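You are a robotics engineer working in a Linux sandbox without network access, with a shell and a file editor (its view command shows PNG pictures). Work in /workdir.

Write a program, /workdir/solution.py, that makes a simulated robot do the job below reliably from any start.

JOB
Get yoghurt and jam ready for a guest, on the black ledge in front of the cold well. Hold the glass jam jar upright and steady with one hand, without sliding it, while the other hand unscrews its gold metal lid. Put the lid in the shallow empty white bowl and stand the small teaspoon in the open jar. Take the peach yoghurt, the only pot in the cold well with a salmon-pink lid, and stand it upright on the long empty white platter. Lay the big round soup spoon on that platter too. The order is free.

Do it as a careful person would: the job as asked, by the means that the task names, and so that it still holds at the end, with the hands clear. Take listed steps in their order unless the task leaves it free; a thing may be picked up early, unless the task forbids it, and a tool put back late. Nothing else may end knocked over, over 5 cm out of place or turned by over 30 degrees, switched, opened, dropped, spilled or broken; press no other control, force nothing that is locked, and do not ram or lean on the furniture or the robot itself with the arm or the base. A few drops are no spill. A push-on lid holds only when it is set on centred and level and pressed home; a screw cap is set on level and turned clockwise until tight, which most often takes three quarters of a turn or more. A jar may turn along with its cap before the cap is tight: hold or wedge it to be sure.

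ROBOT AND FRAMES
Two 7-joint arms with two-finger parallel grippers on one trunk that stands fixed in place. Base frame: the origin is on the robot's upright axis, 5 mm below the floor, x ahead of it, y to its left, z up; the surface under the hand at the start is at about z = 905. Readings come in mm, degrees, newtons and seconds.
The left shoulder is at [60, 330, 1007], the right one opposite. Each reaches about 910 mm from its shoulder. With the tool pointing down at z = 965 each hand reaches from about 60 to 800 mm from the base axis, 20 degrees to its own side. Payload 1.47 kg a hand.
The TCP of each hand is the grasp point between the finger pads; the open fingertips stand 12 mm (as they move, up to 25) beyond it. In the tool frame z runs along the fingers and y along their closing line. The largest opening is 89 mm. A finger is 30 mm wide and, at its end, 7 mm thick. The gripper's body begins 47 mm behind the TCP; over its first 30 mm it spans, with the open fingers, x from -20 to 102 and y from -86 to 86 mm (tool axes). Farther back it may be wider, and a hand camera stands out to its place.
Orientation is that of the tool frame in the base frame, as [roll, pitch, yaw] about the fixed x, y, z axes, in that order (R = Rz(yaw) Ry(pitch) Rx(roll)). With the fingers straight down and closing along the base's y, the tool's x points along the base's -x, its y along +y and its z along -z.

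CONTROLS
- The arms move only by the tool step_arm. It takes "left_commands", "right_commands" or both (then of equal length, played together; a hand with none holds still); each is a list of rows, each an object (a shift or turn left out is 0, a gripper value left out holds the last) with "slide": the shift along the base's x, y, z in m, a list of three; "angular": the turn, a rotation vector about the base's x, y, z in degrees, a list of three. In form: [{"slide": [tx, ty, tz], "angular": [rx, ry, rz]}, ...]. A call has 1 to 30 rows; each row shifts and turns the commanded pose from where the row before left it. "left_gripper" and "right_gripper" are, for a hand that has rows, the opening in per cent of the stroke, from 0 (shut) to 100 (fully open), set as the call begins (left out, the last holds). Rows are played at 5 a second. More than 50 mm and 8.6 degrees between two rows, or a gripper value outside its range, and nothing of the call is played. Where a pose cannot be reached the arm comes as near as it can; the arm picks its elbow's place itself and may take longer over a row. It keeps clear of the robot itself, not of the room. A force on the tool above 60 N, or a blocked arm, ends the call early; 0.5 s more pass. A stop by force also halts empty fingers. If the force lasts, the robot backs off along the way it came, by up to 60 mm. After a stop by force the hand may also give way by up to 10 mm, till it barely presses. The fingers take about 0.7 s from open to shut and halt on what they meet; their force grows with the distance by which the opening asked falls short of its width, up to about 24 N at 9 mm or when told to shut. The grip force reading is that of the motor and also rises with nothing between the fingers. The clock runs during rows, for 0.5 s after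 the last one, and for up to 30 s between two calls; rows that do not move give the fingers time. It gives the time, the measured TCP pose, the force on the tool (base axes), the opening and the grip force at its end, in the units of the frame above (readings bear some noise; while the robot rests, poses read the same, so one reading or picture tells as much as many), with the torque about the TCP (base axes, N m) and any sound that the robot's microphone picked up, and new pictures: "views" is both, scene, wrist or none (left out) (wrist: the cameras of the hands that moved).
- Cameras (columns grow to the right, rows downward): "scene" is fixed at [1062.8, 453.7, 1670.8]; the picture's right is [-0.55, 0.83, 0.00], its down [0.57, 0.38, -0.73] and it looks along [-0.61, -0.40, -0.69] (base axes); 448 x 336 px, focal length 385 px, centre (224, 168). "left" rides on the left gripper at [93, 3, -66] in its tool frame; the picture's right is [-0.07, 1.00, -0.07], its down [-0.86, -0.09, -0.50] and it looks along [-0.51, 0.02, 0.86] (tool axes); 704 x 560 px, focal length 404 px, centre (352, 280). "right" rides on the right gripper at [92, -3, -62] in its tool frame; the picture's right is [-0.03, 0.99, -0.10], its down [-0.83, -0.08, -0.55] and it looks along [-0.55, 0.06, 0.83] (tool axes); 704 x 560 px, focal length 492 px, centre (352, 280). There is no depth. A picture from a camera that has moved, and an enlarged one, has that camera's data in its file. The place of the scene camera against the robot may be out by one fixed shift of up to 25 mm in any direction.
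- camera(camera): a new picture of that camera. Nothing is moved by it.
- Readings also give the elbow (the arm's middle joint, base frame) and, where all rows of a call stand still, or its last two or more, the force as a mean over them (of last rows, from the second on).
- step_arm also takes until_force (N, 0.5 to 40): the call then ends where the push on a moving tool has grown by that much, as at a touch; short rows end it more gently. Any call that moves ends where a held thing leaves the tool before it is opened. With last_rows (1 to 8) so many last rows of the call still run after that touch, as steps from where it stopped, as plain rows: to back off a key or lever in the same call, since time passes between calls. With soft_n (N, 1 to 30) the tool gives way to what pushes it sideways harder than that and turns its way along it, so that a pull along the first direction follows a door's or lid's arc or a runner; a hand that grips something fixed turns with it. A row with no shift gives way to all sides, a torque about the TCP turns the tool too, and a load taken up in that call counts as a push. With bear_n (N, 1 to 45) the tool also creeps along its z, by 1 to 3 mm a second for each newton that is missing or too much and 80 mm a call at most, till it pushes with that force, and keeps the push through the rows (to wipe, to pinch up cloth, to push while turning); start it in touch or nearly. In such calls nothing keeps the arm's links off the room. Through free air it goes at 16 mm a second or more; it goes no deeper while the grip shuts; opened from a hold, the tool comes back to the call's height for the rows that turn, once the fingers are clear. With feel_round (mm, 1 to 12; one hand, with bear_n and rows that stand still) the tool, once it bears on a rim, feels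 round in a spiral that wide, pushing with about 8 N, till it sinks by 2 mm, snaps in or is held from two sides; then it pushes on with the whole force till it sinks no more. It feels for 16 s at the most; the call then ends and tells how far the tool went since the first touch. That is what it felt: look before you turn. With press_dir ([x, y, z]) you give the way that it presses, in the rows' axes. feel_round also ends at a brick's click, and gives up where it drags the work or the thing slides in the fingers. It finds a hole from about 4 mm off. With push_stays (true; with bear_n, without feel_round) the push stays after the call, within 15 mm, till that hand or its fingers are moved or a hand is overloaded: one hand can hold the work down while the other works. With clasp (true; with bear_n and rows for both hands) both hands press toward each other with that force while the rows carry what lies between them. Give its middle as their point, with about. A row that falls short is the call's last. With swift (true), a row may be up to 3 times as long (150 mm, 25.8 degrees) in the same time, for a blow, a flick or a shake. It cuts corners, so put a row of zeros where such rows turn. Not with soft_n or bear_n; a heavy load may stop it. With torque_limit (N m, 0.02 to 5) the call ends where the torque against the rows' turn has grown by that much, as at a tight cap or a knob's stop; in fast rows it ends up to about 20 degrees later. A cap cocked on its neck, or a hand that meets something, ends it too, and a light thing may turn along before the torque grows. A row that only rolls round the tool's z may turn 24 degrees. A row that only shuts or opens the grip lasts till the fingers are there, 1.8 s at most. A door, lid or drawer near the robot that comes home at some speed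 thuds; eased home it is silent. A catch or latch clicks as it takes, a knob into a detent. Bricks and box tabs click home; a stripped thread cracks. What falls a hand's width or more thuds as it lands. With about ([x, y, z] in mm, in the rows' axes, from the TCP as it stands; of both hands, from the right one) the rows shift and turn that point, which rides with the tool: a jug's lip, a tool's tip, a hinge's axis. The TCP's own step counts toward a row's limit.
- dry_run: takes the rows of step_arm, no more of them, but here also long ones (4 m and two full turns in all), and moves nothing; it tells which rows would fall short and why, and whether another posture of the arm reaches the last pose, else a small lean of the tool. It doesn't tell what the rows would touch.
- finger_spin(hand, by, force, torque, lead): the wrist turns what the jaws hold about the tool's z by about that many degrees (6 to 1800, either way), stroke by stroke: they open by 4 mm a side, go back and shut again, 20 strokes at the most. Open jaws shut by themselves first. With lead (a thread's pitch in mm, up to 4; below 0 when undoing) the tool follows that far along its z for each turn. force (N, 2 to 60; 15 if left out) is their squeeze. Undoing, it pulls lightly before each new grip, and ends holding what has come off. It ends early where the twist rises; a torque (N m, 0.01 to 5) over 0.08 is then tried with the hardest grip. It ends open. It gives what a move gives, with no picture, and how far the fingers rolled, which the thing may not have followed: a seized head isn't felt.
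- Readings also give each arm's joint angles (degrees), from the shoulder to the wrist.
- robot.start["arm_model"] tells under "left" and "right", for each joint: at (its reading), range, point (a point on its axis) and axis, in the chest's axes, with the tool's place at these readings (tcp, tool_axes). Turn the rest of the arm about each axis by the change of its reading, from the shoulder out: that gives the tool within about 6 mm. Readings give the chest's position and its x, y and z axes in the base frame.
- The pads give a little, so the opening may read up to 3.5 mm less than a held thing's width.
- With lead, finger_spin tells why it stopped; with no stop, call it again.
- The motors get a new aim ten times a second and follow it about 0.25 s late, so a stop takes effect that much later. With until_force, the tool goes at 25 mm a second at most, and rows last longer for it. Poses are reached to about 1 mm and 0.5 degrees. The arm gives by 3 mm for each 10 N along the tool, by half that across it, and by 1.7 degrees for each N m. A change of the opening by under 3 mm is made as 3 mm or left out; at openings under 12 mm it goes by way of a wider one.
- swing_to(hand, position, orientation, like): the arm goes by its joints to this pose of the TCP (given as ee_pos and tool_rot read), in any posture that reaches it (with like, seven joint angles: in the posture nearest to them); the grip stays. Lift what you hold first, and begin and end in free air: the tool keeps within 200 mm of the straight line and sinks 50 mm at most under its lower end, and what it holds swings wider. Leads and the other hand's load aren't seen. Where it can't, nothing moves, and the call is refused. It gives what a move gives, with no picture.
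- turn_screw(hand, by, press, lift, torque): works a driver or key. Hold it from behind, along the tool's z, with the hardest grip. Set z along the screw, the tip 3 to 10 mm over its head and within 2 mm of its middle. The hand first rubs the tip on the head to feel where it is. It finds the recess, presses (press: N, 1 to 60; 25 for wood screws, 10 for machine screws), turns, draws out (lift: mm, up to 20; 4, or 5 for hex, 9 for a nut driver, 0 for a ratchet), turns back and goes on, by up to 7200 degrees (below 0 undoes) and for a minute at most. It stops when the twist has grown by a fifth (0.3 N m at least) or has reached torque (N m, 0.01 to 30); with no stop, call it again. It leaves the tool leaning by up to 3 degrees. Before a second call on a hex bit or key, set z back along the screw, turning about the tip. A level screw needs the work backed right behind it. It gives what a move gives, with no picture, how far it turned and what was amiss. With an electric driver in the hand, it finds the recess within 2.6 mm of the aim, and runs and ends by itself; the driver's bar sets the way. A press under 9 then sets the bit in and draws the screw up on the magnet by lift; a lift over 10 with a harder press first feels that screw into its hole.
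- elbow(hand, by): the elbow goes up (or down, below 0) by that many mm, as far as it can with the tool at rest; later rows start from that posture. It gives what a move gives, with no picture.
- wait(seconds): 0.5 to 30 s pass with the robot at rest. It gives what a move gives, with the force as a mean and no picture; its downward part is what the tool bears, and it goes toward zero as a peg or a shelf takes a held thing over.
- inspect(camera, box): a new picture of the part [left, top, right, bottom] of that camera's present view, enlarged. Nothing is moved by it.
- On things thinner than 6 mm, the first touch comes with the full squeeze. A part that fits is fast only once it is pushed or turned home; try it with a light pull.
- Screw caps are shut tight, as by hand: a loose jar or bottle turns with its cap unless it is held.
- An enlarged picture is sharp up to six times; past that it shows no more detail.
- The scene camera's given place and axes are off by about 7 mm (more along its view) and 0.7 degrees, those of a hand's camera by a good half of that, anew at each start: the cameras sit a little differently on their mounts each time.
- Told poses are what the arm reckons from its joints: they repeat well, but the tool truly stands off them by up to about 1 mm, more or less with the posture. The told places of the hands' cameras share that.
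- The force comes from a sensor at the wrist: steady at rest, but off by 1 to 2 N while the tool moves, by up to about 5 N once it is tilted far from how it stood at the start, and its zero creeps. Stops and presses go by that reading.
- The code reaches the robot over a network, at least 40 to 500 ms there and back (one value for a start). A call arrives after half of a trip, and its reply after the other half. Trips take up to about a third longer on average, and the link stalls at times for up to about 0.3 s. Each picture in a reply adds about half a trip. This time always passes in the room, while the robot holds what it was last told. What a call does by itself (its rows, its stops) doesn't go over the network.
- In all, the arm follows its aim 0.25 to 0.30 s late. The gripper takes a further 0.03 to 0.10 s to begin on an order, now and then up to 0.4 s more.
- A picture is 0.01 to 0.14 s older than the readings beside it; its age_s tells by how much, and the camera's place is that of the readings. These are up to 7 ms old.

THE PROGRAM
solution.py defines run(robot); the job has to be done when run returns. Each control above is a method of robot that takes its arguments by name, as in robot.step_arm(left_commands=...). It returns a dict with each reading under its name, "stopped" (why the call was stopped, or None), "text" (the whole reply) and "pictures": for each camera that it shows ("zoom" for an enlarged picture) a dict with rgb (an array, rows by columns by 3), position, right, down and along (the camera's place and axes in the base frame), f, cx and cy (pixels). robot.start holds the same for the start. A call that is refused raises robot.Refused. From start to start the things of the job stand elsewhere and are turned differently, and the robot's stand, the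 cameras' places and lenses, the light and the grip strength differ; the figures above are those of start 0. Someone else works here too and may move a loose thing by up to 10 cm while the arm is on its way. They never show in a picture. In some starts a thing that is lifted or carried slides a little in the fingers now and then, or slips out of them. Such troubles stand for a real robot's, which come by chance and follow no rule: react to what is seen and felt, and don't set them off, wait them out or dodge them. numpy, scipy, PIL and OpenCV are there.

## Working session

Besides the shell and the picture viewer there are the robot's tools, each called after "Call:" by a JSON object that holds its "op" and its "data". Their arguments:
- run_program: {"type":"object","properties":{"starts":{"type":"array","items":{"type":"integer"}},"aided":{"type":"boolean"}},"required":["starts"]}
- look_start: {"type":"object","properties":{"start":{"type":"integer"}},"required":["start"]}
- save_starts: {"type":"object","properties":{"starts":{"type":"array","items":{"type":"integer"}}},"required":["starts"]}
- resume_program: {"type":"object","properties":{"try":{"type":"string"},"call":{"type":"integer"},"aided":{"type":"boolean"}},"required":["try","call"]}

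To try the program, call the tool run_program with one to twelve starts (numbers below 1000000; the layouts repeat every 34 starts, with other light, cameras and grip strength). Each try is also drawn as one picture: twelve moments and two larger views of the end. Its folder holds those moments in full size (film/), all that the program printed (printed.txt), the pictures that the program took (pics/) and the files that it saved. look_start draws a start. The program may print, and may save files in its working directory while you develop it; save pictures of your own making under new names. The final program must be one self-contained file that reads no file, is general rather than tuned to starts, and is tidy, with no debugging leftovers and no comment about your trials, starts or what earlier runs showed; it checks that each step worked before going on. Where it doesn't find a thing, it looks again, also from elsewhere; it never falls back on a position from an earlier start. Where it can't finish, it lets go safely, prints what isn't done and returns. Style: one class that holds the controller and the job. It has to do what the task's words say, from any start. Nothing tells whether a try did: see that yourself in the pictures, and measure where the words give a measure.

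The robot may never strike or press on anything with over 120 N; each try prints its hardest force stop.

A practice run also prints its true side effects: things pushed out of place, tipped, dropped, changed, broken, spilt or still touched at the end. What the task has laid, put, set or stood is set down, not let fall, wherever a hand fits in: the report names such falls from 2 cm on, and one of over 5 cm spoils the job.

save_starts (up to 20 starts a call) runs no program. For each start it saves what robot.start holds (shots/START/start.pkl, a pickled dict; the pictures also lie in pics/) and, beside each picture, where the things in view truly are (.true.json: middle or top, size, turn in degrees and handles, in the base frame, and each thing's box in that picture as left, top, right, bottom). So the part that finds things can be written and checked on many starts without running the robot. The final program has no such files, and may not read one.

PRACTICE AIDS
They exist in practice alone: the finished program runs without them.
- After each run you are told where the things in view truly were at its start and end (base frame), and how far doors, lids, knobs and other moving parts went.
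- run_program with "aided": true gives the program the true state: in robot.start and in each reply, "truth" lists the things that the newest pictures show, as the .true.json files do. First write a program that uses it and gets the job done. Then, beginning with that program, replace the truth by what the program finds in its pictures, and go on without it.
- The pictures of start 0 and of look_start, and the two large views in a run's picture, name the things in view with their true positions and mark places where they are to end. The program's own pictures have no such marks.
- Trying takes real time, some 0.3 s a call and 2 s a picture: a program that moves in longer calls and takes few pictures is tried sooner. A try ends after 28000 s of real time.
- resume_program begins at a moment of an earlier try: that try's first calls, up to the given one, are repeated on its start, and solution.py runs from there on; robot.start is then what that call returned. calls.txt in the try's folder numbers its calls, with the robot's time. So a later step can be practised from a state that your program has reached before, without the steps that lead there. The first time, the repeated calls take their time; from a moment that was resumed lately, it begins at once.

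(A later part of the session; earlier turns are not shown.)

View /workdir/runs/051_start242/film.png

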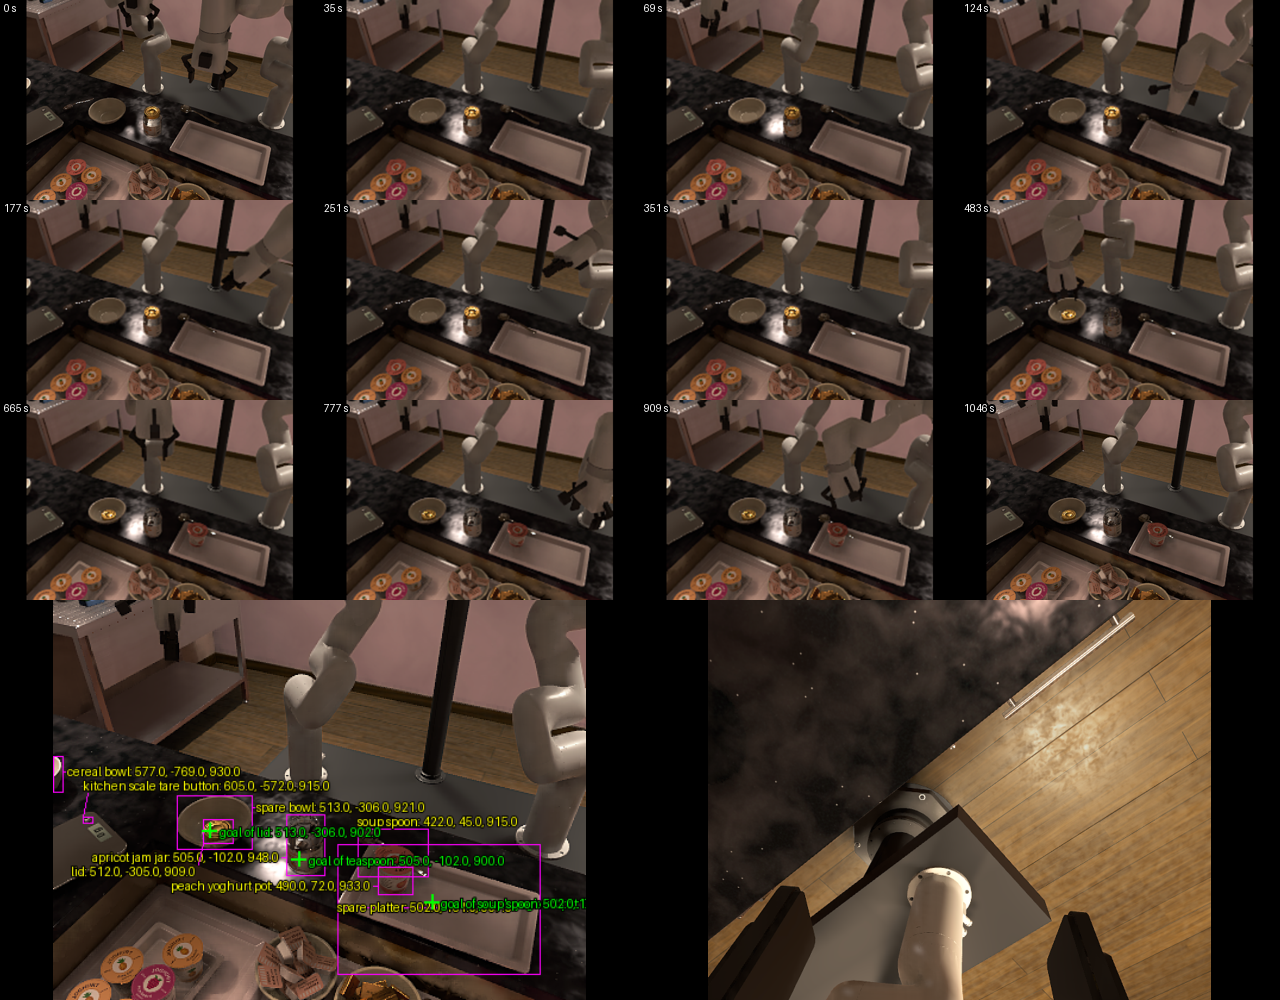

